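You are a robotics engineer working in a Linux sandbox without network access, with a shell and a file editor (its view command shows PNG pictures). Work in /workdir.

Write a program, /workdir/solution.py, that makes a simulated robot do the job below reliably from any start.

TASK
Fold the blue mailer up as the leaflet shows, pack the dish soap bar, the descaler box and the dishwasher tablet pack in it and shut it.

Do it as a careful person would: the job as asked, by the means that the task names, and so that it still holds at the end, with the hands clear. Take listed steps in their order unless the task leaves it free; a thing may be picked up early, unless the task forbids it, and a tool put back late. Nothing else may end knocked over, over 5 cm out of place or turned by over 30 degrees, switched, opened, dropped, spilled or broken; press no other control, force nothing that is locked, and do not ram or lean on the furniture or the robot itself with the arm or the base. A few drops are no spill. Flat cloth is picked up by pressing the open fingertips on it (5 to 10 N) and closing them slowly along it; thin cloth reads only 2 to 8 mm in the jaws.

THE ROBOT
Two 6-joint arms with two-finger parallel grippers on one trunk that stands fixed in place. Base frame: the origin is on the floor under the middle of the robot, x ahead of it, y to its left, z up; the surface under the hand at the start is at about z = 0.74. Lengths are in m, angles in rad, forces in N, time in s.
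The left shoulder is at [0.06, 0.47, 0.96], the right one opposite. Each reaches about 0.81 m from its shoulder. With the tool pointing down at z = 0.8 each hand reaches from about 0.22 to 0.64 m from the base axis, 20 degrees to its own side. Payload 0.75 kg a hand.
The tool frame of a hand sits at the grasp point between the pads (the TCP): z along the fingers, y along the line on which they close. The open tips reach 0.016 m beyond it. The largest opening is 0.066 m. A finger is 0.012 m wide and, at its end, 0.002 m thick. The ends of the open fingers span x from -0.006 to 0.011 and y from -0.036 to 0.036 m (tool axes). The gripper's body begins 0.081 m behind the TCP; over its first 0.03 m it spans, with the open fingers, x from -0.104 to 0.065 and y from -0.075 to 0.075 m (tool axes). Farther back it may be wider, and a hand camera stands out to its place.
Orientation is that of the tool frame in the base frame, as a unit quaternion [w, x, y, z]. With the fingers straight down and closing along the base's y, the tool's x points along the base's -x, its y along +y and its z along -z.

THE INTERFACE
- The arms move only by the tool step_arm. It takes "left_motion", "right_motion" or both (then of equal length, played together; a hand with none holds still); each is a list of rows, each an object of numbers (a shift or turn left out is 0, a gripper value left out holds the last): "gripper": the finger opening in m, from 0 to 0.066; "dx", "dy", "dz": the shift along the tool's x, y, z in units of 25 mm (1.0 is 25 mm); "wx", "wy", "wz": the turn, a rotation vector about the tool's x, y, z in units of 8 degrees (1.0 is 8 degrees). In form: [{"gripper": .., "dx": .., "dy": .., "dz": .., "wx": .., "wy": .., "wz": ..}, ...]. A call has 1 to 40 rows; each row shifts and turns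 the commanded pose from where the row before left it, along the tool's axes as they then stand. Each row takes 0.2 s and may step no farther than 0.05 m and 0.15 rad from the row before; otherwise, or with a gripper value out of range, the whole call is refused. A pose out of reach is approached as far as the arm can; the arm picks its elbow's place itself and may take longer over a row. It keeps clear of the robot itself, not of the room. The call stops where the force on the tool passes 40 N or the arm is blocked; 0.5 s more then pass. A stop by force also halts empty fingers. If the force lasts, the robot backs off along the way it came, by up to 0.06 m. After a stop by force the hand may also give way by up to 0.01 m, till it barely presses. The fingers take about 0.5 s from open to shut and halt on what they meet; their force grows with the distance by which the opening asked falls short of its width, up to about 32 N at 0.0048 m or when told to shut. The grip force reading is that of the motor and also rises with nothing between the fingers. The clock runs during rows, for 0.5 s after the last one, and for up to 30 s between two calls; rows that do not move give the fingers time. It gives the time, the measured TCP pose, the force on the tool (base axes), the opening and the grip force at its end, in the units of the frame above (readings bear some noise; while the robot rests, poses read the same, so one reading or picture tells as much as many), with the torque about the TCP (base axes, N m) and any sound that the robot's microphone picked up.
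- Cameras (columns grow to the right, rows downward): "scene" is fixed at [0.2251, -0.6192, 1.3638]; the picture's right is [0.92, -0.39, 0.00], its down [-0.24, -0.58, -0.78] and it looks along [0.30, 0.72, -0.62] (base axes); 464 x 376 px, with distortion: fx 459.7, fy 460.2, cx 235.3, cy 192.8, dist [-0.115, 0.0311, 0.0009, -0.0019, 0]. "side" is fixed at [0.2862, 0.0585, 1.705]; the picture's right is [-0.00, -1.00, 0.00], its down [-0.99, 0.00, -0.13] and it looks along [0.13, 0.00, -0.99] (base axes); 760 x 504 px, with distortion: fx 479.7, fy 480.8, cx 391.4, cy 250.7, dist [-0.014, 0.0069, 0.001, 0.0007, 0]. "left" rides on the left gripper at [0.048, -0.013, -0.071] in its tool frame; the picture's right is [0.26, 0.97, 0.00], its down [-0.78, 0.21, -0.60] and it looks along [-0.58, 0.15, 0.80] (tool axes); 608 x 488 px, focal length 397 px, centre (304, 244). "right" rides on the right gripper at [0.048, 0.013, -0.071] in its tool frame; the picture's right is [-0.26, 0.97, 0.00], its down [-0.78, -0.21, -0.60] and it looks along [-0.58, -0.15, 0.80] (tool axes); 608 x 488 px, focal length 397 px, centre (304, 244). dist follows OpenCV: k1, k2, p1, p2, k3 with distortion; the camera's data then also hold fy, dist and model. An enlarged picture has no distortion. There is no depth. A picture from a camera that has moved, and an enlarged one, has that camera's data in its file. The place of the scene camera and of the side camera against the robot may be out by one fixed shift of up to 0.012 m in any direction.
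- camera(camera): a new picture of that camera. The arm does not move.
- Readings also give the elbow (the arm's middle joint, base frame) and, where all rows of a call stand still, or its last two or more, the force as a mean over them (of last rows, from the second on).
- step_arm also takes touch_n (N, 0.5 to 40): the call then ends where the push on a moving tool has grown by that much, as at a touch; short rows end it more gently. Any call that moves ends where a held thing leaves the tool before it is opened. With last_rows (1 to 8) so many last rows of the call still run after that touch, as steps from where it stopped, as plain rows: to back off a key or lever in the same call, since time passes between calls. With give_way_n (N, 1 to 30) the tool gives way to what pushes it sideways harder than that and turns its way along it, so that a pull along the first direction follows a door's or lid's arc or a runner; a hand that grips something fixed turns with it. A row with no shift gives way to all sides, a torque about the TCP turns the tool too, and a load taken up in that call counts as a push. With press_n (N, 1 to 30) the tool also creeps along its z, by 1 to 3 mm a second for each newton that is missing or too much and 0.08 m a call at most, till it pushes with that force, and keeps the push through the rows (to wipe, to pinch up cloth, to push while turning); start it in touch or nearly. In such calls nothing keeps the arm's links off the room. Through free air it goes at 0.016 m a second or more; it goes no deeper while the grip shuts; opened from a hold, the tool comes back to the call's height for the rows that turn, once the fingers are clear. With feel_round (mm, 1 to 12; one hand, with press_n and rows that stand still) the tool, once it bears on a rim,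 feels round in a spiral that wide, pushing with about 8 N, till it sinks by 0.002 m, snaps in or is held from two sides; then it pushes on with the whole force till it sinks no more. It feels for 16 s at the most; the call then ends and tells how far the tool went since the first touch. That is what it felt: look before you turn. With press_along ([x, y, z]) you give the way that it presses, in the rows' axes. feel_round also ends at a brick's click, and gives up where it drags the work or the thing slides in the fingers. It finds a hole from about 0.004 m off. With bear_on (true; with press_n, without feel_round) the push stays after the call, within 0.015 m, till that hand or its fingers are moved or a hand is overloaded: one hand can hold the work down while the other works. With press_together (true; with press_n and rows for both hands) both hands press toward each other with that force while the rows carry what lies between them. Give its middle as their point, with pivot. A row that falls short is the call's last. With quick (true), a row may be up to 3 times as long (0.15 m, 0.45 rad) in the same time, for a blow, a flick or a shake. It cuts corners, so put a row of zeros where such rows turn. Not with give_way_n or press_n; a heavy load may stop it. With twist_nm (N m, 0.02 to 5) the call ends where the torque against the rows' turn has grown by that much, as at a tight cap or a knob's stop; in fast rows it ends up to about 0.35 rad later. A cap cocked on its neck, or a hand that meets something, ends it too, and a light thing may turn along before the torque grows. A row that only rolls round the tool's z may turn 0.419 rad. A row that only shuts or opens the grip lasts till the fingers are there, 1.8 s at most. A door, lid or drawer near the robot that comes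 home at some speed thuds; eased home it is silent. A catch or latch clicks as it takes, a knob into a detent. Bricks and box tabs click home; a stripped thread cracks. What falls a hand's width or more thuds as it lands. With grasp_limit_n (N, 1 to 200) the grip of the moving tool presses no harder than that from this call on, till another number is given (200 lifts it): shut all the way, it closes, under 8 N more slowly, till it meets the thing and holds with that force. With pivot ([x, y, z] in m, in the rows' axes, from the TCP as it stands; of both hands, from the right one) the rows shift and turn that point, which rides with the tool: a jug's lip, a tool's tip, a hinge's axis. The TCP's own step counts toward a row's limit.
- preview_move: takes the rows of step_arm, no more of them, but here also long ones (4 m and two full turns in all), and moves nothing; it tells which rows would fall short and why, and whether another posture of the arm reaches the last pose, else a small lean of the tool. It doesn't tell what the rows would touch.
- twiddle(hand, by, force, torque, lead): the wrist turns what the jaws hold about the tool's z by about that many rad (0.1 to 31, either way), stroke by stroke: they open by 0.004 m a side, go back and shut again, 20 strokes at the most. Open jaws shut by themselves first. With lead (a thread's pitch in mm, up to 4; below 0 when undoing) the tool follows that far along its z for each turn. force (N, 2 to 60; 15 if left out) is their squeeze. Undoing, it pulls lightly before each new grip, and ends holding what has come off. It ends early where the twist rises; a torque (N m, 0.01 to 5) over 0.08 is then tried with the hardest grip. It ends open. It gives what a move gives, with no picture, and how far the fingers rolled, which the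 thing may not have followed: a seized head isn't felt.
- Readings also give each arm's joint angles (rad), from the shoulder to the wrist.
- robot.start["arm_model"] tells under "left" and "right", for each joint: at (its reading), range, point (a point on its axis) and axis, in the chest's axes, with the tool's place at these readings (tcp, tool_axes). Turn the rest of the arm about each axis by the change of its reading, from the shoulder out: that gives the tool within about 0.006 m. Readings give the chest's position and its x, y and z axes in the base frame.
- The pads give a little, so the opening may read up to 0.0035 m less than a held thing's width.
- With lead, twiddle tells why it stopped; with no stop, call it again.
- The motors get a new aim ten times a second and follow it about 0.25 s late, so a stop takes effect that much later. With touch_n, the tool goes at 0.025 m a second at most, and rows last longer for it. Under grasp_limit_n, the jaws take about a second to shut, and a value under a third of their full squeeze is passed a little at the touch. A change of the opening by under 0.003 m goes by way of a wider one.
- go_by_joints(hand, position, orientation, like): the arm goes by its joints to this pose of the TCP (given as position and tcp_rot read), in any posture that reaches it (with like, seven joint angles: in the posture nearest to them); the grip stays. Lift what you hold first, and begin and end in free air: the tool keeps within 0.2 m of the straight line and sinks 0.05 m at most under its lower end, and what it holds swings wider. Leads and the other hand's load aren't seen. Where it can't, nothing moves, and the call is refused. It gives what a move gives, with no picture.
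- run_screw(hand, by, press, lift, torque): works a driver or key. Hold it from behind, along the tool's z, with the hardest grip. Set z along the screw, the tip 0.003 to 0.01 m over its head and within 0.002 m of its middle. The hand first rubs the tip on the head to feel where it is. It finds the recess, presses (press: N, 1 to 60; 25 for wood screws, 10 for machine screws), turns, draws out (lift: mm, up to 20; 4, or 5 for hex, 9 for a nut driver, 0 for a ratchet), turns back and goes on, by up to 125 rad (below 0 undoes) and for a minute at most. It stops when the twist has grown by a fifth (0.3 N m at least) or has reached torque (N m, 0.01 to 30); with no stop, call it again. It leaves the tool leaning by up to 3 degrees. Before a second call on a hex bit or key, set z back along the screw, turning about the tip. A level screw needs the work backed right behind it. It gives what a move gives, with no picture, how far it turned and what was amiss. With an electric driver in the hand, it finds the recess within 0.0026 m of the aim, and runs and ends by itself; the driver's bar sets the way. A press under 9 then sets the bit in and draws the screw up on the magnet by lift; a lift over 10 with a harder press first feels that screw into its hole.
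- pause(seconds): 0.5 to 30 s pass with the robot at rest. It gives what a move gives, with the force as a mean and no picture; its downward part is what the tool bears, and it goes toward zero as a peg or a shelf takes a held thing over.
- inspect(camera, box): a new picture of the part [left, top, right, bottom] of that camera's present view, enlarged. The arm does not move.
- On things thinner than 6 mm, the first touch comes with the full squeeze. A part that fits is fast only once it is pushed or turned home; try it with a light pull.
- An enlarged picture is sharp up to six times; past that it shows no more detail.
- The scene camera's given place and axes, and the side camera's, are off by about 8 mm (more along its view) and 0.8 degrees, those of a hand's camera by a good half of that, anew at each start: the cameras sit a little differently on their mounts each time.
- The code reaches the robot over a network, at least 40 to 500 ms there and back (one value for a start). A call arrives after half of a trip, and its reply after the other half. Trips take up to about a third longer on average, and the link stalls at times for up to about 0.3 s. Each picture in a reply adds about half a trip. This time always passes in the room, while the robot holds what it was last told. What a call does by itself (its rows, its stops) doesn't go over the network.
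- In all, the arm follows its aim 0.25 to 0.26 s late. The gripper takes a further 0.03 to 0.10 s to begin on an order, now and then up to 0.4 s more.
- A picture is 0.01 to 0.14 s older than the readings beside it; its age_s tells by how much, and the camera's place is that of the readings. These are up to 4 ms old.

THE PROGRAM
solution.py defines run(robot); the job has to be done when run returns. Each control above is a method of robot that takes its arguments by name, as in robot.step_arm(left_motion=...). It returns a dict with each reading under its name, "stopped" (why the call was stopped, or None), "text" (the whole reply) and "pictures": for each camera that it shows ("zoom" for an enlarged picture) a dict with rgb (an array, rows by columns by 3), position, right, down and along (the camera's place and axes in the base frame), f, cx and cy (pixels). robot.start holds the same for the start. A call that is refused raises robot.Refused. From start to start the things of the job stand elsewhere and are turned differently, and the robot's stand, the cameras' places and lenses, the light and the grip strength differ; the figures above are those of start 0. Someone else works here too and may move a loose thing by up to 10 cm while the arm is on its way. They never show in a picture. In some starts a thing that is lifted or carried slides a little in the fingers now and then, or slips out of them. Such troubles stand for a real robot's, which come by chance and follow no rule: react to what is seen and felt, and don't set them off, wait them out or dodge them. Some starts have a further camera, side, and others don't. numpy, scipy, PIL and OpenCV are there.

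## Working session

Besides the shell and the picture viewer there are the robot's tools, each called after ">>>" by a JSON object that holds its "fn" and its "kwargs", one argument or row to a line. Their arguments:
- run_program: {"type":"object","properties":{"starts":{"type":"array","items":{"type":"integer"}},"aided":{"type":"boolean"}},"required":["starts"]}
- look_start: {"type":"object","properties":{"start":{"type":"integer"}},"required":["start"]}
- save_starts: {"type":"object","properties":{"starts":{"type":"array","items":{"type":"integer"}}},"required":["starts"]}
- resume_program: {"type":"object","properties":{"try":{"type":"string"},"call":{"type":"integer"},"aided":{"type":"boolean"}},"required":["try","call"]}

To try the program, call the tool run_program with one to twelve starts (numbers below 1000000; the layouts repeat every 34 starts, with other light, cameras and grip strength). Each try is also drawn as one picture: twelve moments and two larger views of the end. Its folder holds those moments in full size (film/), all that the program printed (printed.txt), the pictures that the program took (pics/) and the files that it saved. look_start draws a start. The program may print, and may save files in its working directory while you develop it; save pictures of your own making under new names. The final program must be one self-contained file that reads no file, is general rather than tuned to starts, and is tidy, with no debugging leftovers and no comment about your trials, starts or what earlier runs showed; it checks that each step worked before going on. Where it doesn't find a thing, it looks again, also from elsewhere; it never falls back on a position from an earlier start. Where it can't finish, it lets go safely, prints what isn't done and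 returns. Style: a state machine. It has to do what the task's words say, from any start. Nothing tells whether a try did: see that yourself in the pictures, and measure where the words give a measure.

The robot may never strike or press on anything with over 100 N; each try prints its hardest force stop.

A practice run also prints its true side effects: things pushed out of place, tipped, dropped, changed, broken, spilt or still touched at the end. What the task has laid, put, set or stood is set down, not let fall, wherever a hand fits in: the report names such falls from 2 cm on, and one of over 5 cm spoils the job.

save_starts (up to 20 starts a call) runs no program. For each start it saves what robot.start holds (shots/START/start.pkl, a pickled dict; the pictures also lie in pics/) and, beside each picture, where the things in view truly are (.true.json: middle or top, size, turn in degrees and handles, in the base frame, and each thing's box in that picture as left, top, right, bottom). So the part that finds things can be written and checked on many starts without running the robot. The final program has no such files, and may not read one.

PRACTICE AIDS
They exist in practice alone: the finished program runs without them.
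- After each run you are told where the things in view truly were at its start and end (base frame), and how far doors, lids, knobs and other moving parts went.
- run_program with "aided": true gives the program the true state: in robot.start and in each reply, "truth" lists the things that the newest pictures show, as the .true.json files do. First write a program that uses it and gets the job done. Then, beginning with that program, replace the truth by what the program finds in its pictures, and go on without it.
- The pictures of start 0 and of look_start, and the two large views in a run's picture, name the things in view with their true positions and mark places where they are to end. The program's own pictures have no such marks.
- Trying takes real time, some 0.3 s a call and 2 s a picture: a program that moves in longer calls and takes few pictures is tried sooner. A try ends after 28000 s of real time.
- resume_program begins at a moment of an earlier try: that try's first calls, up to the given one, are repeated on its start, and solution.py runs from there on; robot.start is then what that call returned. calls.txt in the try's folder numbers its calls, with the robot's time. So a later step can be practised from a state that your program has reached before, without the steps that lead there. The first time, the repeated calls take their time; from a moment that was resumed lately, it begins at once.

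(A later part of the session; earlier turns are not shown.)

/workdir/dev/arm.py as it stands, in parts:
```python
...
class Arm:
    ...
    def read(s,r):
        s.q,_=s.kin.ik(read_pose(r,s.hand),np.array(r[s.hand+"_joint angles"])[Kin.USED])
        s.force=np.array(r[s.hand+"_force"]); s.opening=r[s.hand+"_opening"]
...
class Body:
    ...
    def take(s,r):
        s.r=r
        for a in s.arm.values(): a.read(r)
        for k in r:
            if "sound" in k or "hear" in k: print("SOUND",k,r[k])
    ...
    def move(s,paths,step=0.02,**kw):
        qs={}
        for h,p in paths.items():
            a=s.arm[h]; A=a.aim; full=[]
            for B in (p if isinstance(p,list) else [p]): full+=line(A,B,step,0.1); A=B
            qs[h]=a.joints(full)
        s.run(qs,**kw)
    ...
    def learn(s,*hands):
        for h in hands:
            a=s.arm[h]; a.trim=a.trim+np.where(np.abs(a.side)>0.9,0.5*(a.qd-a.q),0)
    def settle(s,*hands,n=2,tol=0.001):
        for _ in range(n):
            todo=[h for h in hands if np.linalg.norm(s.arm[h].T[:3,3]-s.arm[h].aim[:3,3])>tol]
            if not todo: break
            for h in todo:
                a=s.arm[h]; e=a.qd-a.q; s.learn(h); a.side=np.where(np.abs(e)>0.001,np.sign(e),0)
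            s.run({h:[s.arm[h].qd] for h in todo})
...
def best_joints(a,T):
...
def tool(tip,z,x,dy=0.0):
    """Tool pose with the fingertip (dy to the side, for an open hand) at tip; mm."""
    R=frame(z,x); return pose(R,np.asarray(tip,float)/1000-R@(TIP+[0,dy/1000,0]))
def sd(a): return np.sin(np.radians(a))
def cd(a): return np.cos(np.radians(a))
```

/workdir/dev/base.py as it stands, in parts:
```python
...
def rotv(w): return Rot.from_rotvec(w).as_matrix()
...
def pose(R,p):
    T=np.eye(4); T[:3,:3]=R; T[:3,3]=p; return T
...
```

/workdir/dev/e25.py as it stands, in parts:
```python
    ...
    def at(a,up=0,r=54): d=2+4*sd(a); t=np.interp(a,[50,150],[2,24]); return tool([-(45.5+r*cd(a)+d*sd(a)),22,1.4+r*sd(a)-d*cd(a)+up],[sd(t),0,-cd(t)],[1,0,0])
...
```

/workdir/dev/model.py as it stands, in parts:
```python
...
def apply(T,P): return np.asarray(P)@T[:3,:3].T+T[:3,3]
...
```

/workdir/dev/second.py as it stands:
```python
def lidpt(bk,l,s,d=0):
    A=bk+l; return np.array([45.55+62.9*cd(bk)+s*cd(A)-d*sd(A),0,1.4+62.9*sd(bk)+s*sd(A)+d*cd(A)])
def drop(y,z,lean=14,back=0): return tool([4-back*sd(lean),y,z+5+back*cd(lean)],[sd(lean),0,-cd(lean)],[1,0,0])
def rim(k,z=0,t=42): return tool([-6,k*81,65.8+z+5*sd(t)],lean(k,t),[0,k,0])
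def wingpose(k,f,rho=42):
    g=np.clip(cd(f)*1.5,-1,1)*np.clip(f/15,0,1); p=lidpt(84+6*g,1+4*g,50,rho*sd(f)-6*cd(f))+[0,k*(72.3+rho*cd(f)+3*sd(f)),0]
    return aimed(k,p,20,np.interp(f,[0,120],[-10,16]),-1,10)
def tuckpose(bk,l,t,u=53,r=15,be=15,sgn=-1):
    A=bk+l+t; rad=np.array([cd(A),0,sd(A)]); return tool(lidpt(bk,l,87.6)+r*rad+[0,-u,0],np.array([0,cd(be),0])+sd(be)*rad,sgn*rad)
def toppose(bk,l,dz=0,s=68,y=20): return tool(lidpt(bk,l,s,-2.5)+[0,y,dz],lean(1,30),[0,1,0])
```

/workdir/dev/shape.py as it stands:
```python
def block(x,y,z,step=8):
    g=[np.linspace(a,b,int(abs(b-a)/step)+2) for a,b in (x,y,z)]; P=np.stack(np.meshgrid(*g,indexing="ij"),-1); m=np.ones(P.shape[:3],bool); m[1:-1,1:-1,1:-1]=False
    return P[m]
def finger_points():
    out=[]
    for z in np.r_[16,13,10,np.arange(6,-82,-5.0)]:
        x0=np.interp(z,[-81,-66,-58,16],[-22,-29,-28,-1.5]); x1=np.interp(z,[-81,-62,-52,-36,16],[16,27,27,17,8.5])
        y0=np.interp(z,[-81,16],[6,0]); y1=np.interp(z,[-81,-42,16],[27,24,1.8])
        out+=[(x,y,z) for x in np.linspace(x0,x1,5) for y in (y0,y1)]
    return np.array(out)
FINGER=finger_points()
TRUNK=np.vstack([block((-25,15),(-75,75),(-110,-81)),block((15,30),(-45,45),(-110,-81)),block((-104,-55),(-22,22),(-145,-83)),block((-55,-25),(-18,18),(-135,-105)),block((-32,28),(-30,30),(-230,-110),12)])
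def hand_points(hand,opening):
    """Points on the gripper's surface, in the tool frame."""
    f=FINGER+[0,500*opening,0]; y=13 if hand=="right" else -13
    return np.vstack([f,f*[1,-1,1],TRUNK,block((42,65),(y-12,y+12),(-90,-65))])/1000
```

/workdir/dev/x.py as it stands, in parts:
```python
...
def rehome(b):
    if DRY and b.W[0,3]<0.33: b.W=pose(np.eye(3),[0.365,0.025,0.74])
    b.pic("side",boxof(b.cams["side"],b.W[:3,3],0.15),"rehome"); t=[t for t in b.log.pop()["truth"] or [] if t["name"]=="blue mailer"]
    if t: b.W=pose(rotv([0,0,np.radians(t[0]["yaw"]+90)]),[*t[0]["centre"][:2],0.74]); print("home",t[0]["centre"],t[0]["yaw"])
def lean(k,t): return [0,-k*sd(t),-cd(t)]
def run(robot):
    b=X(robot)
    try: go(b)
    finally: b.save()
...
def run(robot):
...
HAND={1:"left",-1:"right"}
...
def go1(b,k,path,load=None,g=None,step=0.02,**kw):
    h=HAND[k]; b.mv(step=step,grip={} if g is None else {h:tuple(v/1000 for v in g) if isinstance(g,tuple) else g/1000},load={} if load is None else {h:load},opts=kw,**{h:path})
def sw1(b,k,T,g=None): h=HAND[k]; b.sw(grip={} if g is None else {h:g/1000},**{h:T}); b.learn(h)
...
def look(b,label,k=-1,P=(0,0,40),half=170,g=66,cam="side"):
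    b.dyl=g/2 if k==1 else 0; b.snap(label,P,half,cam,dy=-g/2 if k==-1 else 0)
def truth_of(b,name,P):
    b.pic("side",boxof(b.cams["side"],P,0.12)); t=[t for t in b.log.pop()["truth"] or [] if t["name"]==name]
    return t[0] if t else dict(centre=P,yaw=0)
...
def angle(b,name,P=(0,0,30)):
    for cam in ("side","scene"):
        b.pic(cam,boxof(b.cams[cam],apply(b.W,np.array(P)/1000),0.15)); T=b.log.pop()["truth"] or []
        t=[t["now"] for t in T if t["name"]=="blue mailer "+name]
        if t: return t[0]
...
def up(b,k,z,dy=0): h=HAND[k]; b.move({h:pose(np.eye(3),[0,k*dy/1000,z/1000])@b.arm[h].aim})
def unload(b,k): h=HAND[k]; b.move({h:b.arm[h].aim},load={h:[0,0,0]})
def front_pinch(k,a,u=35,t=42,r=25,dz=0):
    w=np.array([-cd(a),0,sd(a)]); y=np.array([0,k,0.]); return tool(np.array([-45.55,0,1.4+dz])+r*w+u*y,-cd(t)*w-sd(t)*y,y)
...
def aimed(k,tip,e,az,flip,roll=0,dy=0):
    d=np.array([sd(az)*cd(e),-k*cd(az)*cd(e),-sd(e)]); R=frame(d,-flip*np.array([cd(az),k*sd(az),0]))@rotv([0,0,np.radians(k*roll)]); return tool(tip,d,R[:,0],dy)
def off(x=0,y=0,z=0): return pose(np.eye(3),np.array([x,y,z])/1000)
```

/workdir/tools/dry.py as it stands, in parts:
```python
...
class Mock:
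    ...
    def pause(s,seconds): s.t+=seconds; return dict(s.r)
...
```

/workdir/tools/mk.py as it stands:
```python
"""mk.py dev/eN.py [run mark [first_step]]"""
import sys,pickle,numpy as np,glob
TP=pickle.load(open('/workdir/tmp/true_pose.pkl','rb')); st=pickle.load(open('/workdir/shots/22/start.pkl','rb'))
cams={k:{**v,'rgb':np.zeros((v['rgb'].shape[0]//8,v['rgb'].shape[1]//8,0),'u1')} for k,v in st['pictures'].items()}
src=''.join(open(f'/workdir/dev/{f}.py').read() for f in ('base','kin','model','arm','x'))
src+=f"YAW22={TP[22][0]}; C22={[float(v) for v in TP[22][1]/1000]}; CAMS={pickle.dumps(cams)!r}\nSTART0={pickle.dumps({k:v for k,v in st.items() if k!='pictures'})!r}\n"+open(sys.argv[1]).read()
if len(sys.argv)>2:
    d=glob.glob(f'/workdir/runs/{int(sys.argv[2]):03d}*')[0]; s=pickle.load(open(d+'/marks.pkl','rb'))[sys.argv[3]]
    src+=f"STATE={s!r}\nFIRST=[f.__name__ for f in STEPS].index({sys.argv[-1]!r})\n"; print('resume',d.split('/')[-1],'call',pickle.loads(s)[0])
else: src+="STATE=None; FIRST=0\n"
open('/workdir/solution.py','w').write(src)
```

```bash
cd /workdir; ls runs | tail -5; ls runs/054_start22 runs/054_start22/film; tail -20 runs/054_start22/printed.txt; cat tools/show.py tools/des.py tools/geo.py; cat tmp/t.py; cat shots/22/pics/*side*.true.json | head -c 3000
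```

```text
050_start22
051_start22
052_start22
053_start22
054_start22
runs/054_start22:
calls.txt
film
film.png
log.pkl
marks.pkl
pics
printed.txt
solution.py

runs/054_start22/film:
00_161s.png
01_173s.png
02_195s.png
03_207s.png
04_218s.png
05_232s.png
06_258s.png
07_274s.png
08_290s.png
09_306s.png
10_342s.png
11_342s.png
home [0.371, 0.021, 0.743] -88.0
tilted L -7 210 167 / 3 -1 -3 R -50 -52 59 / 0 0 1 | Lfront ear=75 M[-1 -7 27] y2 t18 Rback ear=89 Rfront ear=89 Rinner=99 Router=90 Rtop=80 back=84 front=86
fork L -10 140 115 / -2 2 2 R -50 -53 59 / -0 1 1 | Lfront ear=75 M[-1 -7 27] y2 t18 Rback ear=89 Rfront ear=89 Rinner=99 Router=90 Rtop=80 back=84 front=86
down L -6 117 146 / -1 2 -2 R -49 -38 46 / -6 -10 21 | Linner=8 Louter=44 Ltop=9 M[-1 -4  1] y2 t0 Rback ear=89 Rfront ear=89 Rinner=99 Router=90 Rtop=80 back=84 front=87
88 L -6 55 170 / -3 2 1 R -49 -37 46 / -4 -9 18 | Linner=7 Louter=79 Ltop=8 M[-1 -4  1] y2 t0 Rback ear=89 Rfront ear=89 Rinner=99 Router=90 Rtop=80 back=84 front=87
o70 L -5 -0 140 / -2 4 2 R -49 -37 46 / -5 -10 18 | Lfront ear=90 Linner=13 Ltop=59 M[-1 -4  1] y2 t0 Rback ear=89 Rfront ear=89 Rinner=99 Router=90 Rtop=80 front=87
off L -6 167 184 / 2 -1 -1 R -49 -37 46 / -4 -8 18 | Lfront ear=82 M[-1 -3  2] y2 t0 Rback ear=89 Rfront ear=89 Rinner=99 Router=90 Rtop=80 back=84 front=87
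home [0.37, 0.018, 0.742] -88.0
o78 L -5 96 55 / -2 3 2 R -47 -33 46 / -2 -5 16 | Lback ear=90 Lfront ear=90 Linner=11 Louter=90 Ltop=71 M[1 1 2] y3 t0 Rfront ear=89 Rinner=99 Router=90 Rtop=80 front=87
o120 L -4 94 35 / -1 3 2 R -47 -33 46 / -3 -4 16 | Lback ear=90 Lfront ear=90 Linner=22 Louter=90 Ltop=96 M[1 1 2] y3 t0 Rfront ear=89 Rinner=99 Router=90 Rtop=80 back=84 front=87
g30 L -5 86 16 / -1 3 2 R -47 -33 46 / -3 -5 17 | Lback ear=89 Lfront ear=89 Linner=63 Louter=90 Ltop=95 M[1 1 2] y2 t0 Rback ear=89 Rfront ear=89 Rinner=99 Router=90 Rtop=80 front=87
shut L -1 84 17 / 4 -4 0 R -45 -33 46 / -1 -3 16 | Lback ear=89 Lfront ear=89 Linner=111 Louter=90 Ltop=69 M[4 0 2] y2 t1 Rback ear=89 Rfront ear=89 Rinner=99 Router=90 Rtop=80 front=87
0.0081
push L -1 85 15 / 3 -0 14 R -45 -33 46 / -1 -3 15 | Lback ear=89 Lfront ear=89 Linner=100 Louter=90 Ltop=80 M[4 0 1] y2 t0 Rback ear=89 Rfront ear=89 Rinner=99 Router=90 Rtop=80 front=86
SOUND heard click
push L -3 85 8 / 4 -2 15 R -45 -33 45 / -2 -4 15 | Lback ear=89 Lfront ear=89 Linner=98 Louter=90 Ltop=82 M[4 0 1] y2 t0 Rback ear=89 Rfront ear=89 Rinner=99 Router=90 Rtop=80 front=86
latched L -32 155 129 / 1 -3 -2 R -12 -33 48 / -1 -3 15 | Ltop=82 M[4 1 2] y2 t0 Rback ear=89 Rfront ear=89 Rinner=99 Router=90 Rtop=80 back=84 front=86
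let go L -32 156 129 / 2 -2 0 R -52 -129 123 / 2 1 -2 | Lfront ear=89 Linner=97 Louter=90 Ltop=82 M[ 7 -1  1] y4 t0 Rback ear=89 Rfront ear=89 Rinner=96 Router=90 Rtop=83
end L -32 156 129 / 2 -2 0 R -19 -129 125 / 2 1 -2 | Lfront ear=89 Linner=97 Louter=90 Ltop=82 M[ 7 -1  1] y4 t0 Rback ear=89 Rfront ear=89 Rinner=96 Router=90 Rtop=83
marks {'begin': 133, 'earsR': 138, 'forkR': 156, 'roll1R': 165, 'roll2R': 177, 'pinchR': 196, 'earsL': 204, 'forkL': 222, 'roll1L': 231, 'roll2L': 238, 'end': 260}
import sys,pickle,glob,os
sys.path.insert(0,'/workdir/tools'); from mont import mont
d=sorted(glob.glob('/workdir/runs/*'),key=os.path.getmtime)[-1]
W=int(sys.argv[1]) if len(sys.argv)>1 else 4
L=[l for l in pickle.load(open(d+'/log.pkl','rb')) if 'pic' in l]
if len(sys.argv)>2: L=eval('L['+sys.argv[2]+']')
w=min(1600//W,600)
mont([l['pic']['rgb'][:,:,::-1] for l in L],'/workdir/tmp/a.png',W,(w,int(w*0.81)),[l['label'] for l in L]); print(d,len(L))
exec(open('/workdir/tools/lib.py').read()); exec(open('/workdir/dev/arm.py').read()); exec(open('/workdir/tools/geo.py').read())
ST=start(22); ARM={h:Arm(ST,h) for h in HANDS}; W=pose(np.eye(3),[0.365,0,0.74]); MID=pose(np.eye(3),[0,0,0.0014])
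def fine(h,g):
    P=hand_points(h,g); return P
def signed(P,ang):
    """per panel: (gap mm, index of the nearest hand point); a negative gap means the hand has points on both sides"""
    pp=panel_poses(ang); out={}
    for n in NAMES:
        Q=apply(inv(MID@pp[n]),P)*1000; poly=np.array(PANELS[n][1]); a=poly; b=np.roll(poly,-1,0); d=b-a
        t=np.clip(((Q[:,None,:2]-a)*d).sum(2)/(d*d).sum(1),0,1); e=np.linalg.norm(Q[:,None,:2]-a-t[...,None]*d,axis=2).min(1)
        ins=(((a[:,1]>Q[:,1:2])!=(b[:,1]>Q[:,1:2]))&(Q[:,:1]<a[:,0]+(Q[:,1:2]-a[:,1])*d[:,0]/np.where(d[:,1]==0,1e-9,d[:,1]))).sum(1)%2==1
        e0=e.copy(); e[ins]=0; g=np.hypot(e,np.maximum(np.abs(Q[:,2])-1.4,0)); i=g.argmin(); gap=g[i]
        near=ins&(np.abs(Q[:,2])<5)
        if near.any() and Q[near,2].min()<0<Q[near,2].max(): i=np.flatnonzero(near)[e0[near].argmax()]; gap=-e0[i]
        out[n]=(gap,i)
    return out
def chk(h,T,g,ang,label='',lim=10,other=None):
    L=hand_points(h,g); P=apply(T,L); o=[]
    for n,(gap,i) in signed(P,ang).items():
        if gap<lim: o.append('%s %.0f@(%d,%d,%d)'%(n.replace('left ','L').replace('right ','R'),gap,*L[i]*1000))
    try: q=np.degrees(best_joints(ARM[h],W@T)).round().astype(int); qs=str(q[3:])
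    except RuntimeError as e: qs='UNREACH '+str(e)[-40:]
    A=apply(W,P); far=L[:,2]<-0.03; pl=np.maximum(A[:,0]-0.175,A[:,2]-0.83).min()*1000
    s=' oth %.0f'%(cKDTree(P).query(apply(other[1],hand_points(other[0],other[2])))[0].min()*1000) if other else ''
    print(label,h[0],qs,'tab %.0f'%(P[far,2].min()*1000),'plate %.0f'%pl if pl<40 else '','xmax %.0f'%(P[:,0].max()*1000),s,'|','; '.join(o))
def azel(az,e): return [cd(e)*cd(az),cd(e)*sd(az),-sd(e)]
def pic(items,out='/workdir/tmp/a.png',**k): cv2.imwrite(out,np.vstack([views(np.eye(4),a,hs,**k) for a,hs in items]))
def lean(k,t): return [0,-k*sd(t),-cd(t)]
from scipy.spatial import cKDTree
def panel_gap(P,M,ang,names=None):
    """distance (mm) of points to each panel"""
    pp=panel_poses(ang); out={}
    for n in names or NAMES:
        Q=apply(inv(M@pp[n]),P)*1000; poly=np.array(PANELS[n][1]); a=poly; b=np.roll(poly,-1,0); d=b-a
        t=np.clip(((Q[:,None,:2]-a)*d).sum(2)/(d*d).sum(1),0,1); e=np.linalg.norm(Q[:,None,:2]-a-t[...,None]*d,axis=2).min(1)
        cross=((a[:,1]>Q[:,1:2])!=(b[:,1]>Q[:,1:2]))&(Q[:,:1]<a[:,0]+(Q[:,1:2]-a[:,1])*d[:,0]/np.where(d[:,1]==0,1e-9,d[:,1]))
        e[cross.sum(1)%2==1]=0; out[n]=np.hypot(e,np.maximum(np.abs(Q[:,2])-1.4,0)).min()
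    return out
def views(M,ang,hands,size=420,span=0.42,c=(0,0,0.09)):
    """three orthographic views in the mailer frame; hands: list of (hand,T,opening)"""
    pp=panel_poses(ang); ims=[]
    for U,V in (([0,-1,0],[0,0,-1]),([1,0,0],[0,0,-1]),([0,-1,0],[-1,0,0])):
        im=np.full((size,size,3),255,'u1'); f=lambda P:np.int32((np.c_[(P-c)@U,(P-c)@V]/span+0.5)*size)
        for h,T,g in hands:
            for u in f(apply(inv(M)@T,hand_points(h,g))): cv2.circle(im,tuple(map(int,u)),1,(0,0,200) if h=='right' else (0,150,0),-1)
        for n in NAMES:
            p=np.array(PANELS[n][1])/1000; cv2.polylines(im,[f(apply(pp[n],np.c_[p,0*p[:,0]]))],True,(200,80,0),1)
        ims.append(im)
    return np.hstack(ims)
exec(open('/workdir/tools/ev.py').read()); exec(open('/workdir/dev/second.py').read())
box={'back':84,'front':86,'lid':1,**{h+' '+n:a for h in HANDS for n,a in (('outer',90),('top',83),('inner',97),('back ear',90),('front ear',90))}}
for k,y,z,g in ((1,27,2.8,46),(-1,-26,2.8,48),(1,0,19.8,52)):
    for ln in (10,14): ev(k,[drop(y,z,ln,b) for b in (0,30,60,90)],g,box,NAMES[1:],f'drop {y} {ln}')
for k in (1,-1):
    ev(k,[rim(k)],66,box,['lid','left wing','right wing'],'rim')
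    F=[-20,0,30,60,90,120,150,168]; ev(k,[wingpose(k,f) for f in F],0,box,['front','left top','right top','tuck'],'wing')
b2={**box,'left wing':90,'right wing':90}
C=[(84,1,0),(84,1,30),(84,1,60),(84,1,85),(84,3,105),(82,25,105),(82,45,105),(82,65,102),(83,75,96),(84,82,92)]
for sgn in (1,-1):
  for be in (15,25):
    ev(-1,[tuckpose(*c,be=be,sgn=sgn) for c in C],3,lambda i:{**b2,'back':C[i][0],'lid':C[i][1],'tuck':C[i][2]},['front','right top','right wing','lid'],f'tuck {sgn} {be}')
for c in C: print(c,lidpt(c[0],c[1],87.6)+56.7*np.array([cd(sum(c)),0,sd(sum(c))]))
ev(1,[toppose(84,82),toppose(88,92)],66,b2,['front'],'top')
P=apply(tuckpose(*C[-1]),hand_points('right',0.003)); print(cKDTree(P).query(apply(toppose(84,82),hand_points('left',0.0)))[0].min())
print({(t['name'],tuple(t['size'])) for s in range(34) for f in glob.glob(f'/workdir/shots/{s}/pics/*.true.json') for t in json.load(open(f)) if 'size' in t and 'tube' not in t['name']})
{"time_s": 0.0, "things": [{"name": "blue mailer", "centre": [0.305, 0.025, 0.741], "size": [0.166, 0.091, 0.003], "yaw": -91.0, "tilt": 0, "foot_top_z": [0.74, 0.743], "box": [356, 202, 435, 280]}, {"name": "dish soap bar", "centre": [0.287, 0.337, 0.749], "size": [0.072, 0.046, 0.018], "yaw": -31.0, "tilt": 0, "foot_top_z": [0.74, 0.758], "box": [293, 331, 322, 370]}, {"name": "blue mailer inside", "top": [0.309, 0.025, 0.743], "size": [0.122, 0.064], "yaw": -91.0}, {"name": "descaler box", "centre": [0.521, 0.192, 0.748], "size": [0.068, 0.04, 0.017], "yaw": -110.0, "tilt": 0, "foot_top_z": [0.74, 0.757], "box": [259, 217, 295, 247]}, {"name": "dishwasher tablet pack", "centre": [0.476, -0.189, 0.748], "size": [0.074, 0.042, 0.017], "yaw": -54.0, "tilt": 0, "foot_top_z": [0.74, 0.757], "box": [391, 111, 411, 143]}, {"name": "vent tube",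 "centre": [0.442, 0.425, 0.8], "size": [0.035, 0.035, 0.1], "yaw": -90.0, "tilt": 0, "foot_top_z": [0.75, 0.85], "box": [207, 324, 221, 341]}, {"name": "vent tube", "centre": [0.372, 0.425, 0.8], "size": [0.035, 0.035, 0.1], "yaw": -90.0, "tilt": 0, "foot_top_z": [0.75, 0.85], "box": [228, 348, 246, 366]}, {"name": "vent tube", "centre": [0.512, 0.425, 0.8], "size": [0.035, 0.035, 0.1], "yaw": -90.0, "tilt": 0, "foot_top_z": [0.75, 0.85]}, {"name": "blue mailer right wall top", "centre": [0.303, -0.125, 0.741], "moves": "turns", "axis": [-1.0, 0.01, 0.0], "pivot": [0.303, -0.121, 0.741], "now": -0.0, "shut_open": [90.0, 0.0], "box": [424, 181, 453, 207]}, {"name": "blue mailer right outer wall", "centre": [0.304, -0.09, 0.741], "moves": "turns", "axis": [-1.0, 0.01, 0.0], "pivot": [0.304, -0.058, 0.741], "now": -0.0, "shut_open": [90.0, 0.0], "box": [406, 182, 453, 227]}, {"name": "blue mailer right back ear", "centre": [0.379, -0.075, 0.741], "handles": [[0.376, -0.089, 0.741]], "moves": "turns", "axis": [-1.0, 0.01, 0.0], "pivot": [0.382, -0.056, 0.741], "now": 0.0, "shut_open": [90.0, 0.0], "box": [385, 177, 414, 202]}, {"name": "blue mailer right inner wall", "centre": [0.303, -0.159, 0.741], "handles": [[0.303, -0.182, 0.741]], "moves": "turns", "axis": [-1.0, 0.01, 0.0], "pivot": [0.303, -0.128, 0.741], "now": -0.0, "shut_open": [90.0, 0.0], "box": [426, 164, 469, 205]}, {"name": "blue mailer right front ear", "centre": [0.229, -0.074, 0.741], "handles": [[0.232, -0.088, 0.741]], "moves": "turns", "axis": [-1.0, 0.01, 0.0], "pivot": [0.226, -0.054, 0.741], "now": -0.0, "shut_open": [90.0, 0.0], "box": [435, 217, 460, 245]}, {"name": "blue mailer right lid wing", "centre": [0.456, -0.071, 0.741], "handles": [[0.463, -0.094, 0.741]], "moves": "turns", "axis": [-1.0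, 0.01, 0.0], "pivot": [0.455, -0.048, 0.741], "now": 0.0, "shut_open": [90.0, 0.0], "box": [357, 155, 386, 187]}, {"name": "blue mailer back wall", "centre": [0.382, 0.024, 0.741], "moves": "turns", "axis": [-0.01, -1.0, 0.0], "pivot": [0.35, 0.025, 0.741], "now": -0.0, "shut_open": [90.0, 0.0], "box": [337, 185, 404, 252]}, {"name": "blue mailer
```

```bash
cd /workdir; cat > dev/e26.py <<'EOF'
def lidpt(bk,l,s,d=0):
    A=bk+l; return np.array([45.55+62.9*cd(bk)+s*cd(A)-d*sd(A),0,1.4+62.9*sd(bk)+s*sd(A)+d*cd(A)])
def drop(y,z,lean=14,back=0,x=4): return tool([x-back*sd(lean),y,z+5+back*cd(lean)],[sd(lean),0,-cd(lean)],[1,0,0])
def rim(k,z=0,t=42): return tool([-12,k*81,65.8+z+5*sd(t)],lean(k,t),[0,k,0])
def wingpose(k,f,rho=42):
    g=np.clip(cd(f)*1.5,-1,1)*np.clip(f/15,0,1); p=lidpt(84+3*g,1+3*g,50,rho*sd(f)-6*cd(f))+[0,k*(72.3+rho*cd(f)+3*sd(f)),0]
    return aimed(k,p,20,np.interp(f,[0,120],[-10,16]),-1,10)
def tuckpose(bk,l,t,u=53,r=15,be=15,sgn=1):
    A=bk+l+t; rad=np.array([cd(A),0,sd(A)]); return tool(lidpt(bk,l,87.6)+r*rad+[0,-u,0],np.array([0,cd(be),0])+sd(be)*rad,sgn*rad)
def toppose(bk,l,dz=0,s=68,y=20): return tool(lidpt(bk,l,s,-2.5)+[0,y,dz],lean(1,30),[0,1,0])
def pack(b,k,name,P,width,y,z):
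    h=HAND[k]; a=b.arm[h]; t=truth_of(b,name,P); rehome(b); best=None
    qd=best_joints(a,b.W@drop(y,z,back=100))
    for turn in (0,180):
        I=pose(rotv([0,0,np.radians(t["yaw"]+turn)]),[*t["centre"][:2],0.74])
        try: q=best_joints(a,I@drop(0,0,x=0,back=110)); best_joints(a,I@drop(0,0,x=0))
        except RuntimeError as e: print(e); continue
        c=abs(q[5]-qd[5])-2*min(q[4],0.5)
        if best is None or c<best[0]: best=c,q,I
    _,q,I=best; b.run({h:[q]},grip={h:0.066}); b.learn(h); b.move({h:I@drop(0,0,x=0,back=25)}); b.settle(h,n=1); b.move({h:I@drop(0,0,x=0)}); b.move({h:a.aim},grip={h:0.0}); print("width",a.opening)
    b.move({h:off(z=120)@a.aim}); b.run({h:[qd]}); b.learn(h); go1(b,k,drop(y,z,back=70)); b.settle(h,n=1); look(b,"over",k,g=0); go1(b,k,drop(y,z+3),step=0.01); look(b,"down",k,g=0)
    go1(b,k,[drop(y,z+3)]*2,g=width+7); go1(b,k,drop(y,z,back=100)); sw1(b,k,off(0,k*190,60)@drop(y,z,back=60),66); look(b,"packed",k,g=0); print(truth_of(b,name,b.W[:3,3]))
def pack1(b):
    b.ang.update({"back":84,"lid":1,"front":86,"left outer":90,"left top":83,"left inner":97}); b.avoid+=["left top","front"]
    up(b,1,50,30); up(b,-1,60,60); pack(b,1,"descaler box",[0.518,0.183,0.748],40,24,2.8)
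def pack2(b): pack(b,-1,"dishwasher tablet pack",[0.258,-0.302,0.748],42,-23,2.8)
def pack3(b): pack(b,1,"dish soap bar",[0.287,0.337,0.748],46,0,19.8)
def holdrim(b,k):
    h=HAND[k]; sw1(b,k,off(-15,k*70,40)@rim(k),66); go1(b,k,rim(k,10)); b.settle(h,n=1); go1(b,k,rim(k),step=0.004); go1(b,k,rim(k),load=[0,0,-16])
def wing(b,k):
    rehome(b); holdrim(b,-k); at=lambda f:wingpose(k,f)
    sw1(b,k,off(20,k*60)@at(-20),0); go1(b,k,at(-20)); look(b,"w0",k,g=0); go1(b,k,[at(f) for f in np.linspace(-5,90,8)]); look(b,"w90",k,g=0)
    go1(b,k,[at(f) for f in np.linspace(102,168,7)]); b.take(b.robot.pause(seconds=2)); look(b,"w168",k,g=0); print(angle(b,HAND[k]+" lid wing"))
    go1(b,k,[at(f) for f in np.linspace(155,70,7)]+[off(0,k*80)@at(70)]); look(b,"w off",k,g=0); print(angle(b,HAND[k]+" lid wing"))
def wingL(b): wing(b,1); b.ang["left wing"]=90; unload(b,-1); go1(b,-1,[rim(-1,15),off(-15,-90,40)@rim(-1)])
def wingR(b): wing(b,-1); b.ang["right wing"]=90
def tuck(b):
    rehome(b); b.avoid=["front","right top","right wing","left wing"]
    sw1(b,-1,tuckpose(84,1,0,150),50); go1(b,-1,tuckpose(84,1,0)); b.settle("right",n=1); go1(b,-1,[tuckpose(84,1,0)]*2,g=0); look(b,"tuck held",g=0)
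    go1(b,-1,[tuckpose(84,1,t) for t in np.linspace(10,105,11)]); look(b,"t105",g=0)
    for c in ((82,25,105),(82,45,105),(82,65,102),(83,75,96)): go1(b,-1,tuckpose(*c),step=0.008); look(b,str(c),g=0,half=120); look(b,str(c),g=0,half=120,cam="scene")
STEPS=[pack1,pack2,pack3,wingL,wingR,tuck]
EOF
python3 tools/mk.py dev/e26.py 54 end pack1 && python3 tools/dry.py
```

```text
resume 054_start22 call 260

dry ok 66 calls 141 s  call 8 ['pack1:509', 'pack:505'] gap 9000 plate 85 low 104 {'l:tuck': 0, 'l:lid': 0, 'l:left wing': 0}
  call 11 ['pack1:509', 'pack:506'] gap 9000 plate 54 low 10 {'l:left top': 5}
  call 15 ['pack2:510', 'pack:504'] gap 9000 plate 9 low 28 {}
  call 16 ['pack2:510', 'pack:504'] gap 9000 plate -15 low 4 {}
  call 17 ['pack2:510', 'pack:504'] gap 9000 plate -15 low 4 {}
  call 18 ['pack2:510', 'pack:505'] gap 9000 plate -5 low 14 {}
  call 22 ['pack2:510', 'pack:506'] gap 9000 plate 56 low 10 {'r:right top': 5}
  call 26 ['pack3:511', 'pack:504'] gap 9000 plate 9 low 28 {}
  near singular 27 left [ 39.  13. 149. -55.  10. -88.]
  call 27 ['pack3:511', 'pack:504'] gap 9000 plate -15 low 4 {}
  near singular 28 left [ 39.  13. 149. -55.  10. -88.]
  call 28 ['pack3:511', 'pack:504'] gap 9000 plate -15 low 4 {}
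  call 29 ['pack3:511', 'pack:505'] gap 9000 plate -5 low 14 {}
  call 38 ['wingL:519', 'wing:515'] gap 9000 plate 112 low 66 {'r:right top': 2, 'r:front': 6}
  call 39 ['wingL:519', 'wing:515'] gap 9000 plate 112 low 66 {'r:right top': 2, 'r:front': 6}
  call 42 ['wingL:519', 'wing:516'] gap 9000 plate 112 low 66 {'l:left wing': 8}
  call 43 ['wingL:519', 'wing:516'] gap 9000 plate 72 low 66 {'l:left wing': 0}
  call 44 ['wingL:519', 'wing:517'] gap 9000 plate 68 low 66 {'l:left wing': 0, 'l:lid': 0, 'l:tuck': 9}
  call 45 ['wingL:519', 'wing:518'] gap 9000 plate 68 low 66 {'l:lid': 8, 'l:left wing': 4}
  call 46 ['wingL:519', 'unload:433'] gap 9000 plate 77 low 66 {'r:right top': 2, 'r:front': 6}
  call 50 ['wingR:520', 'wing:515'] gap 9000 plate 89 low 76 {'l:left wing': 4}
  call 51 ['wingR:520', 'wing:515'] gap 9000 plate 101 low 66 {'l:left wing': 4, 'l:left top': 2, 'l:front': 6}
  call 52 ['wingR:520', 'wing:515'] gap 9000 plate 101 low 66 {'l:left wing': 6, 'l:left top': 2, 'l:front': 6}
  call 55 ['wingR:520', 'wing:516'] gap 9000 plate 102 low 66 {'r:right wing': 8}
  call 56 ['wingR:520', 'wing:516'] gap 9000 plate 85 low 66 {'r:right wing': 0}
  call 57 ['wingR:520', 'wing:517'] gap 9000 plate 80 low 66 {'r:right wing': 0, 'r:lid': 0, 'r:tuck': 9}
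  call 58 ['wingR:520', 'wing:518'] gap 9000 plate 80 low 66 {'r:lid': 8, 'r:right wing': 4}
  call 61 ['tuck:523', 'go1:348'] gap 9000 plate 102 low 19 {'r:right wing': 3}
  call 62 ['tuck:524', 'go1:348'] gap 9000 plate 102 low 19 {'r:right wing': 0}
  call 63 ['tuck:525', 'go1:348'] gap 9000 plate 102 low 66 {'r:right wing': 0}
  call 64 ['tuck:525', 'go1:348'] gap 9000 plate 102 low 66 {'r:right wing': 0}
  call 65 ['tuck:525', 'go1:348'] gap 9000 plate 102 low 62 {'r:right wing': 0}
```

```bash
cd /workdir; python3 - <<'EOF'
s=open('dev/e26.py').read()
s=s.replace("c=abs(q[5]-qd[5])-2*min(q[4],0.5)","c=abs(q[5]-qd[5])-2*min(q[4],0.5)+10*(apply(I@drop(0,0,x=0),[-0.104,0,-0.11])[0]<0.2)")
s=s.replace("b.move({h:off(z=120)@a.aim}); b.run({h:[qd]})","b.move({h:off(z=120)@a.aim}); b.run({h:[best_joints(a,b.W@off(-15,k*220,20)@drop(y,z,back=100)),qd]})")
open('dev/e26.py','w').write(s)
EOF
python3 tools/mk.py dev/e26.py 54 end pack1 && python3 tools/dry.py 2>&1 | head -20
```

```text
resume 054_start22 call 260
  call 11 ['pack1:509', 'pack:506'] gap 9000 plate 54 low 10 {'l:left top': 5}
  call 22 ['pack2:510', 'pack:506'] gap 9000 plate 56 low 10 {'r:right top': 5}
  call 38 ['wingL:519', 'wing:515'] gap 9000 plate 112 low 66 {'r:right top': 2, 'r:front': 6}
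  call 39 ['wingL:519', 'wing:515'] gap 9000 plate 112 low 66 {'r:right top': 2, 'r:front': 6}
  call 42 ['wingL:519', 'wing:516'] gap 9000 plate 112 low 66 {'l:left wing': 8}
  call 43 ['wingL:519', 'wing:516'] gap 9000 plate 72 low 66 {'l:left wing': 0}
  call 44 ['wingL:519', 'wing:517'] gap 9000 plate 68 low 66 {'l:left wing': 0, 'l:lid': 0, 'l:tuck': 9}
  call 45 ['wingL:519', 'wing:518'] gap 9000 plate 68 low 66 {'l:lid': 8, 'l:left wing': 4}
  call 46 ['wingL:519', 'unload:433'] gap 9000 plate 77 low 66 {'r:right top': 2, 'r:front': 6}
  call 50 ['wingR:520', 'wing:515'] gap 9000 plate 89 low 76 {'l:left wing': 4}
  call 51 ['wingR:520', 'wing:515'] gap 9000 plate 101 low 66 {'l:left wing': 4, 'l:left top': 2, 'l:front': 6}
  call 52 ['wingR:520', 'wing:515'] gap 9000 plate 101 low 66 {'l:left wing': 6, 'l:left top': 2, 'l:front': 6}
  call 55 ['wingR:520', 'wing:516'] gap 9000 plate 102 low 66 {'r:right wing': 8}
  call 56 ['wingR:520', 'wing:516'] gap 9000 plate 85 low 66 {'r:right wing': 0}
  call 57 ['wingR:520', 'wing:517'] gap 9000 plate 80 low 66 {'r:right wing': 0, 'r:lid': 0, 'r:tuck': 9}
  call 58 ['wingR:520', 'wing:518'] gap 9000 plate 80 low 66 {'r:lid': 8, 'r:right wing': 4}
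  call 61 ['tuck:523', 'go1:348'] gap 9000 plate 102 low 19 {'r:right wing': 3}
  call 62 ['tuck:524', 'go1:348'] gap 9000 plate 102 low 19 {'r:right wing': 0}
  call 63 ['tuck:525', 'go1:348'] gap 9000 plate 102 low 66 {'r:right wing': 0}
  call 64 ['tuck:525', 'go1:348'] gap 9000 plate 102 low 66 {'r:right wing': 0}
```

>>> {"fn": "resume_program", "kwargs": {
  "try": "054_start22",
  "call": 260,
  "aided": true
}}

```text
start 22: the program ran to its end; ended at 471 s after 85 calls; force stops 0; side effects: parcel left side is still touched; parcel left roll is still touched; parcel left dust is still touched; picture: runs/055_start22/film.png
truly, at the start (base frame, m): blue mailer middle [0.305, 0.025, 0.741], turned -91.0 degrees; dish soap bar middle [0.287, 0.337, 0.749], turned -31.0 degrees; blue mailer inside top [0.309, 0.025, 0.743], turned -91.0 degrees; descaler box middle [0.521, 0.192, 0.748], turned -110.0 degrees; dishwasher tablet pack middle [0.476, -0.189, 0.748], turned -54.0 degrees; vent tube middle [0.442, 0.425, 0.8], turned -90.0 degrees; vent tube middle [0.372, 0.425, 0.8], turned -90.0 degrees; vent tube middle [0.512, 0.425, 0.8], turned -90.0 degrees; blue mailer right wall top middle [0.303, -0.125, 0.741], turned to -0.0 degrees (shut 90.0, open 0.0); blue mailer right outer wall middle [0.304, -0.09, 0.741], turned to -0.0 degrees (shut 90.0, open 0.0); blue mailer right back ear middle [0.379, -0.075, 0.741], turned to 0.0 degrees (shut 90.0, open 0.0); blue mailer right inner wall middle [0.303, -0.159, 0.741], turned to -0.0 degrees (shut 90.0, open 0.0); blue mailer right front ear middle [0.229, -0.074, 0.741], turned to -0.0 degrees (shut 90.0, open 0.0); blue mailer right lid wing middle [0.456, -0.071,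 0.741], turned to 0.0 degrees (shut 90.0, open 0.0); blue mailer back wall middle [0.382, 0.024, 0.741], turned to -0.0 degrees (shut 90.0, open 0.0); blue mailer front wall middle [0.228, 0.026, 0.741], turned to 0.0 degrees (shut 90.0, open 0.0)
truly, at the end (base frame, m): blue mailer middle [0.345, 0.002, 0.742], turned -59.0 degrees; dish soap bar middle [0.348, 0.004, 0.769], turned -150.0 degrees; blue mailer inside top [0.348, 0.004, 0.743], turned -59.0 degrees; descaler box middle [0.334, 0.033, 0.752], turned -150.0 degrees; dishwasher tablet pack middle [0.358, -0.02, 0.752], turned -148.0 degrees; blue mailer left wall top middle [0.304, 0.071, 0.805], turned to 81.8 degrees (shut 90.0, open 0.0); blue mailer left inner wall middle [0.306, 0.068, 0.775], turned to 97.5 degrees (shut 90.0, open 0.0); blue mailer left outer wall middle [0.302, 0.074, 0.773], turned to 89.5 degrees (shut 90.0, open 0.0); blue mailer left front ear middle [0.28, 0.057, 0.772], turned to 89.3 degrees (shut 90.0, open 0.0); blue mailer left back ear middle [0.328, 0.086, 0.773], turned to 89.3 degrees (shut 90.0, open 0.0); blue mailer left lid wing middle [0.344, 0.113, 0.847], turned to -2.6 degrees (shut 90.0, open 0.0); blue mailer lid middle [0.392, 0.031, 0.848], turned to -0.1 degrees (shut 90.0, open 0.0); blue mailer front wall middle [0.304, -0.022, 0.773], turned to 86.7 degrees (shut 90.0, open 0.0); blue mailer back wall middle [0.386, 0.027, 0.773], turned to 85.0 degrees (shut 90.0, open 0.0); blue mailer right wall top middle [0.385, -0.067, 0.806], turned to 83.5 degrees (shut 90.0, open 0.0); blue mailer right front ear middle [0.362, -0.081, 0.773], turned to 89.3 degrees (shut 90.0, open 0.0)
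truly, parts that move: blue mailer right wall top turns from 90 (shut) to 0 (open) degrees: -0 at the start, -0 to 96.1 on the way, 83.5 at the end; blue mailer right outer wall turns from 90 (shut) to 0 (open) degrees: -0 at the start, -0 to 90.4 on the way, 89.5 at the end; blue mailer right back ear turns from 90 (shut) to 0 (open) degrees: 0 at the start, -19 to 141.4 on the way, 89.3 at the end; blue mailer right inner wall turns from 90 (shut) to 0 (open) degrees: -0 at the start, -0 to 111.9 on the way, 95.8 at the end; blue mailer right front ear turns from 90 (shut) to 0 (open) degrees: -0 at the start, -22.4 to 136 on the way, 89.3 at the end; blue mailer right lid wing turns from 90 (shut) to 0 (open) degrees: 0 at the start, 0 to 1.2 on the way, 1 at the end; blue mailer back wall turns from 90 (shut) to 0 (open) degrees: -0 at the start, -0 to 93.2 on the way, 85 at the end; blue mailer front wall turns from 90 (shut) to 0 (open) degrees: 0 at the start, 0 to 89.2 on the way, 86.7 at the end
nt ear=89 Router=90 Rtop=84
{'name': 'descaler box', 'centre': [0.377, 0.042, 0.751], 'size': [0.068, 0.04, 0.017], 'yaw': -176.0, 'tilt': 0, 'foot_top_z': [0.743, 0.76]}
home [0.375, 0.018, 0.741] -86.0
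width 0.0413
over L -10 216 126 / 1 -1 -1 R -12 -24 75 / -1 -2 -1 | Linner=98 Ltop=82 M[0 0 1] y4 t0 Rback ear=89 Rfront ear=89 Rinner=96 Router=90 Rtop=84 back=85 front=87
down L -10 216 126 / 1 -1 -1 R 3 -23 10 / -3 -5 2 | Lfront ear=89 Linner=98 Louter=90 M[1 1 1] y4 t0 Rback ear=89 Rfront ear=89 Rinner=96 Router=90 Rtop=84 back=85 front=87
packed L -10 216 127 / 0 -0 -1 R -11 -213 126 / 2 2 -1 | Lfront ear=89 Linner=98 Louter=90 Ltop=82 M[-1 -1  1] y5 t0 Rback ear=89 Rfront ear=89 Rinner=96 Router=90 Rtop=84
{'name': 'dishwasher tablet pack', 'centre': [0.378, -0.008, 0.751], 'size': [0.074, 0.042, 0.017], 'yaw': -173.0, 'tilt': 0, 'foot_top_z': [0.743, 0.76]}
home [0.374, 0.017, 0.741] -85.0
left cannot reach [0.3 0.4 0.9] [  31.  -19.  151.   -2.   33. -179.]
width 0.0451
over L -12 1 92 / 1 -2 -1 R -14 -213 127 / 1 0 0 | Lfront ear=89 Linner=98 Louter=90 Ltop=82 M[0 0 1] y5 t0 Rfront ear=89 Rinner=96 Rtop=84 back=85 front=87
down L 5 -0 28 / -2 4 1 R -15 -213 127 / 1 1 0 | Lfront ear=89 Linner=98 Louter=90 Ltop=82 M[0 0 1] y5 t0 Rback ear=89 Rfront ear=89 Rinner=96 Router=90 Rtop=84 back=85 front=87
packed L -8 191 145 / 2 -3 -0 R -14 -214 127 / 1 0 0 | Lback ear=89 Lfront ear=89 Linner=98 Louter=90 Ltop=82 M[0 0 1] y5 t0 Rfront ear=89 Rinner=96 Router=90 Rtop=84
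{'name': 'dish soap bar', 'centre': [0.378, 0.017, 0.769], 'size': [0.072, 0.046, 0.018], 'yaw': -175.0, 'tilt': 0, 'foot_top_z': [0.76, 0.778]}
home [0.374, 0.017, 0.741] -85.0
w0 L 75 110 110 / -3 0 0 R -24 -102 39 / 0 0 0 | Lback ear=89 Louter=90 Ltop=82 M[0 0 1] y5 t0 Rback ear=89 Rfront ear=89 Rinner=96 Router=90 Rtop=84 front=87
w90 L 15 76 117 / 2 -1 -4 R -24 -102 39 / 0 -0 1 | Lback ear=89 Ltop=82 Lwing=2 M[-28 -17   1] y23 t0 Rback ear=89 Rfront ear=89 Rinner=96 Router=90 Rtop=84 front=87 lid=2
w168 L 51 31 114 / -2 1 0 R -24 -102 38 / -0 0 1 | M[-30 -18   1] y25 t0 Rback ear=89 Rfront ear=89 Rinner=96 Router=90 Rtop=84 back=85 front=87
1.4
w off L 15 168 115 / 2 -2 -3 R -24 -102 38 / 0 -0 1 | Lback ear=89 M[-31 -18   1] y26 t0 Rback ear=89 Rfront ear=89 Rinner=96 Router=90 Rtop=84 back=85 front=87
1.4
home [0.347, 0.005, 0.741] -62.0
ERR right cannot reach [ 0.5 -0.1  0.9] [ 20.  92.  -8.  70. 109. 174.]
marks {'pack1': 260, 'pack2': 279, 'pack3': 298, 'wingL': 317, 'wingR': 338}
```

```bash
cd /workdir
python3 - <<'EOF'
s=open('dev/e26.py').read()
s=s[:s.index("def holdrim")]+'''
def hp(k,r=42,u=46): return front_pinch(k,87,r=r,u=u,t=50)
def pinch(b,k):
    h=HAND[k]; rehome(b); sw1(b,k,hp(k,105,105),40); go1(b,k,[hp(k,85,75),hp(k)]); b.settle(h,n=1); go1(b,k,[hp(k)]*2,g=0); go1(b,k,hp(k),load=[0,0,-14]); look(b,"pinched",g=0); rehome(b)
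def unpinch(b,k): go1(b,k,[hp(k)]*2,g=30,load=[0,0,0]); go1(b,k,[hp(k,85,75),off(-10)@hp(k,105,150)])
def wing(b,k):
    pinch(b,-k); at=lambda f:wingpose(k,f)
    sw1(b,k,off(20,k*60)@at(-20),0); go1(b,k,at(-20)); look(b,"w0",k,g=0); go1(b,k,[at(f) for f in np.linspace(-5,90,8)]); look(b,"w90",k,g=0)
    go1(b,k,[at(f) for f in np.linspace(102,168,7)]); b.take(b.robot.pause(seconds=2)); look(b,"w168",k,g=0); print(angle(b,HAND[k]+" lid wing"))
    go1(b,k,[at(f) for f in np.linspace(155,70,7)]+[off(0,k*80)@at(70)]); look(b,"w off",k,g=0); print(angle(b,HAND[k]+" lid wing"))
def wingL(b): b.avoid=["lid","tuck","left wing","right wing"]; wing(b,1); b.ang["left wing"]=90; unpinch(b,-1)
def wingR(b): wing(b,-1); b.ang["right wing"]=90
def tuck(b):
    rehome(b)
    sw1(b,-1,tuckpose(84,1,0,150),50); go1(b,-1,tuckpose(84,1,0)); b.settle("right",n=1); go1(b,-1,[tuckpose(84,1,0)]*2,g=0); look(b,"tuck held",g=0)
    b.ang["tuck"]=105; go1(b,-1,[tuckpose(84,1,t) for t in np.linspace(10,105,11)]); look(b,"t105",g=0); b.ang["lid"]=18
    go1(b,-1,tuckpose(83,18,105),step=0.008,load=[0,0,-3]); look(b,"l18",g=0); unpinch(b,1); look(b,"free",g=0); b.avoid=["front","right top"]
def lead(b):
    for c in ((83,30,105),(83,45,105),(83,65,102),(83,75,96)): go1(b,-1,tuckpose(*c),step=0.008,load=[0,0,-6]); look(b,str(c),g=0,half=120); look(b,str(c),g=0,half=120,cam="scene")
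STEPS=[wingL,wingR,tuck,lead]
'''
open('dev/e27.py','w').write(s)
EOF
python3 tools/mk.py dev/e27.py 55 wingL && python3 tools/dry.py 2>&1 | head -40
```

```text
resume 055_start22 call 317
  call 7 ['wingL:522', 'wing:519'] gap 9000 plate 81 low 39 {'l:left wing': 8}
  call 8 ['wingL:522', 'wing:519'] gap 9000 plate 65 low 39 {'l:left wing': 0}
  call 9 ['wingL:522', 'wing:520'] gap 9000 plate 63 low 39 {'l:left wing': 0, 'l:lid': 0, 'l:tuck': 9}
  call 10 ['wingL:522', 'wing:521'] gap 9000 plate 63 low 39 {'l:lid': 8, 'l:left wing': 4}
  call 20 ['wingR:523', 'wing:519'] gap 9000 plate 60 low 39 {'r:right wing': 8}
  call 21 ['wingR:523', 'wing:519'] gap 9000 plate 60 low 39 {'r:right wing': 0}
  call 22 ['wingR:523', 'wing:520'] gap 9000 plate 60 low 39 {'r:right wing': 0, 'r:lid': 0, 'r:tuck': 9}
  call 23 ['wingR:523', 'wing:521'] gap 9000 plate 60 low 39 {'r:lid': 8, 'r:right wing': 4}
  call 26 ['tuck:526', 'go1:348'] gap 9000 plate 60 low 19 {'r:lid': 0, 'r:tuck': 0, 'r:right wing': 3}
  call 27 ['tuck:527', 'go1:348'] gap 9000 plate 60 low 19 {'r:lid': 0, 'r:tuck': 0, 'r:right wing': 0}
  call 28 ['tuck:528', 'go1:348'] gap 9000 plate 60 low 39 {'r:lid': 0, 'r:tuck': 0, 'r:right wing': 0}
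  call 29 ['tuck:528', 'unpinch:516'] gap 9000 plate 60 low 39 {'l:left wing': 1}
  call 30 ['tuck:528', 'unpinch:516'] gap 9000 plate 54 low 53 {'l:left wing': 6}

dry ok 34 calls 87 s
```

```bash
cd /workdir; python3 - <<'EOF'
s=open('dev/e27.py').read()
s=s.replace("[hp(k,85,75),off(-10)@hp(k,105,150)]","[hp(k,68,58),off(-25)@hp(k,80,80),off(-25)@hp(k,105,150)]").replace("u=53,r=15","u=55,r=20")
open('dev/e27.py','w').write(s)
EOF
python3 tools/mk.py dev/e27.py 55 wingL && python3 tools/dry.py 2>&1 | tail -8
```

```text
resume 055_start22 call 317
  call 26 ['tuck:526', 'go1:348'] gap 9000 plate 60 low 24 {'r:lid': 4, 'r:tuck': 0, 'r:right wing': 8}
  call 27 ['tuck:527', 'go1:348'] gap 9000 plate 60 low 24 {'r:lid': 0, 'r:tuck': 0, 'r:right wing': 0}
  call 28 ['tuck:528', 'go1:348'] gap 9000 plate 60 low 39 {'r:lid': 0, 'r:tuck': 0, 'r:right wing': 0}
  call 29 ['tuck:528', 'unpinch:516'] gap 9000 plate 60 low 39 {'l:left wing': 1}
  call 30 ['tuck:528', 'unpinch:516'] gap 9000 plate 41 low 52 {'l:left wing': 4}
  call 34 ['lead:530', 'go1:348'] gap 9000 plate 56 low 41 {'r:right top': 8}

dry ok 34 calls 87 s
```

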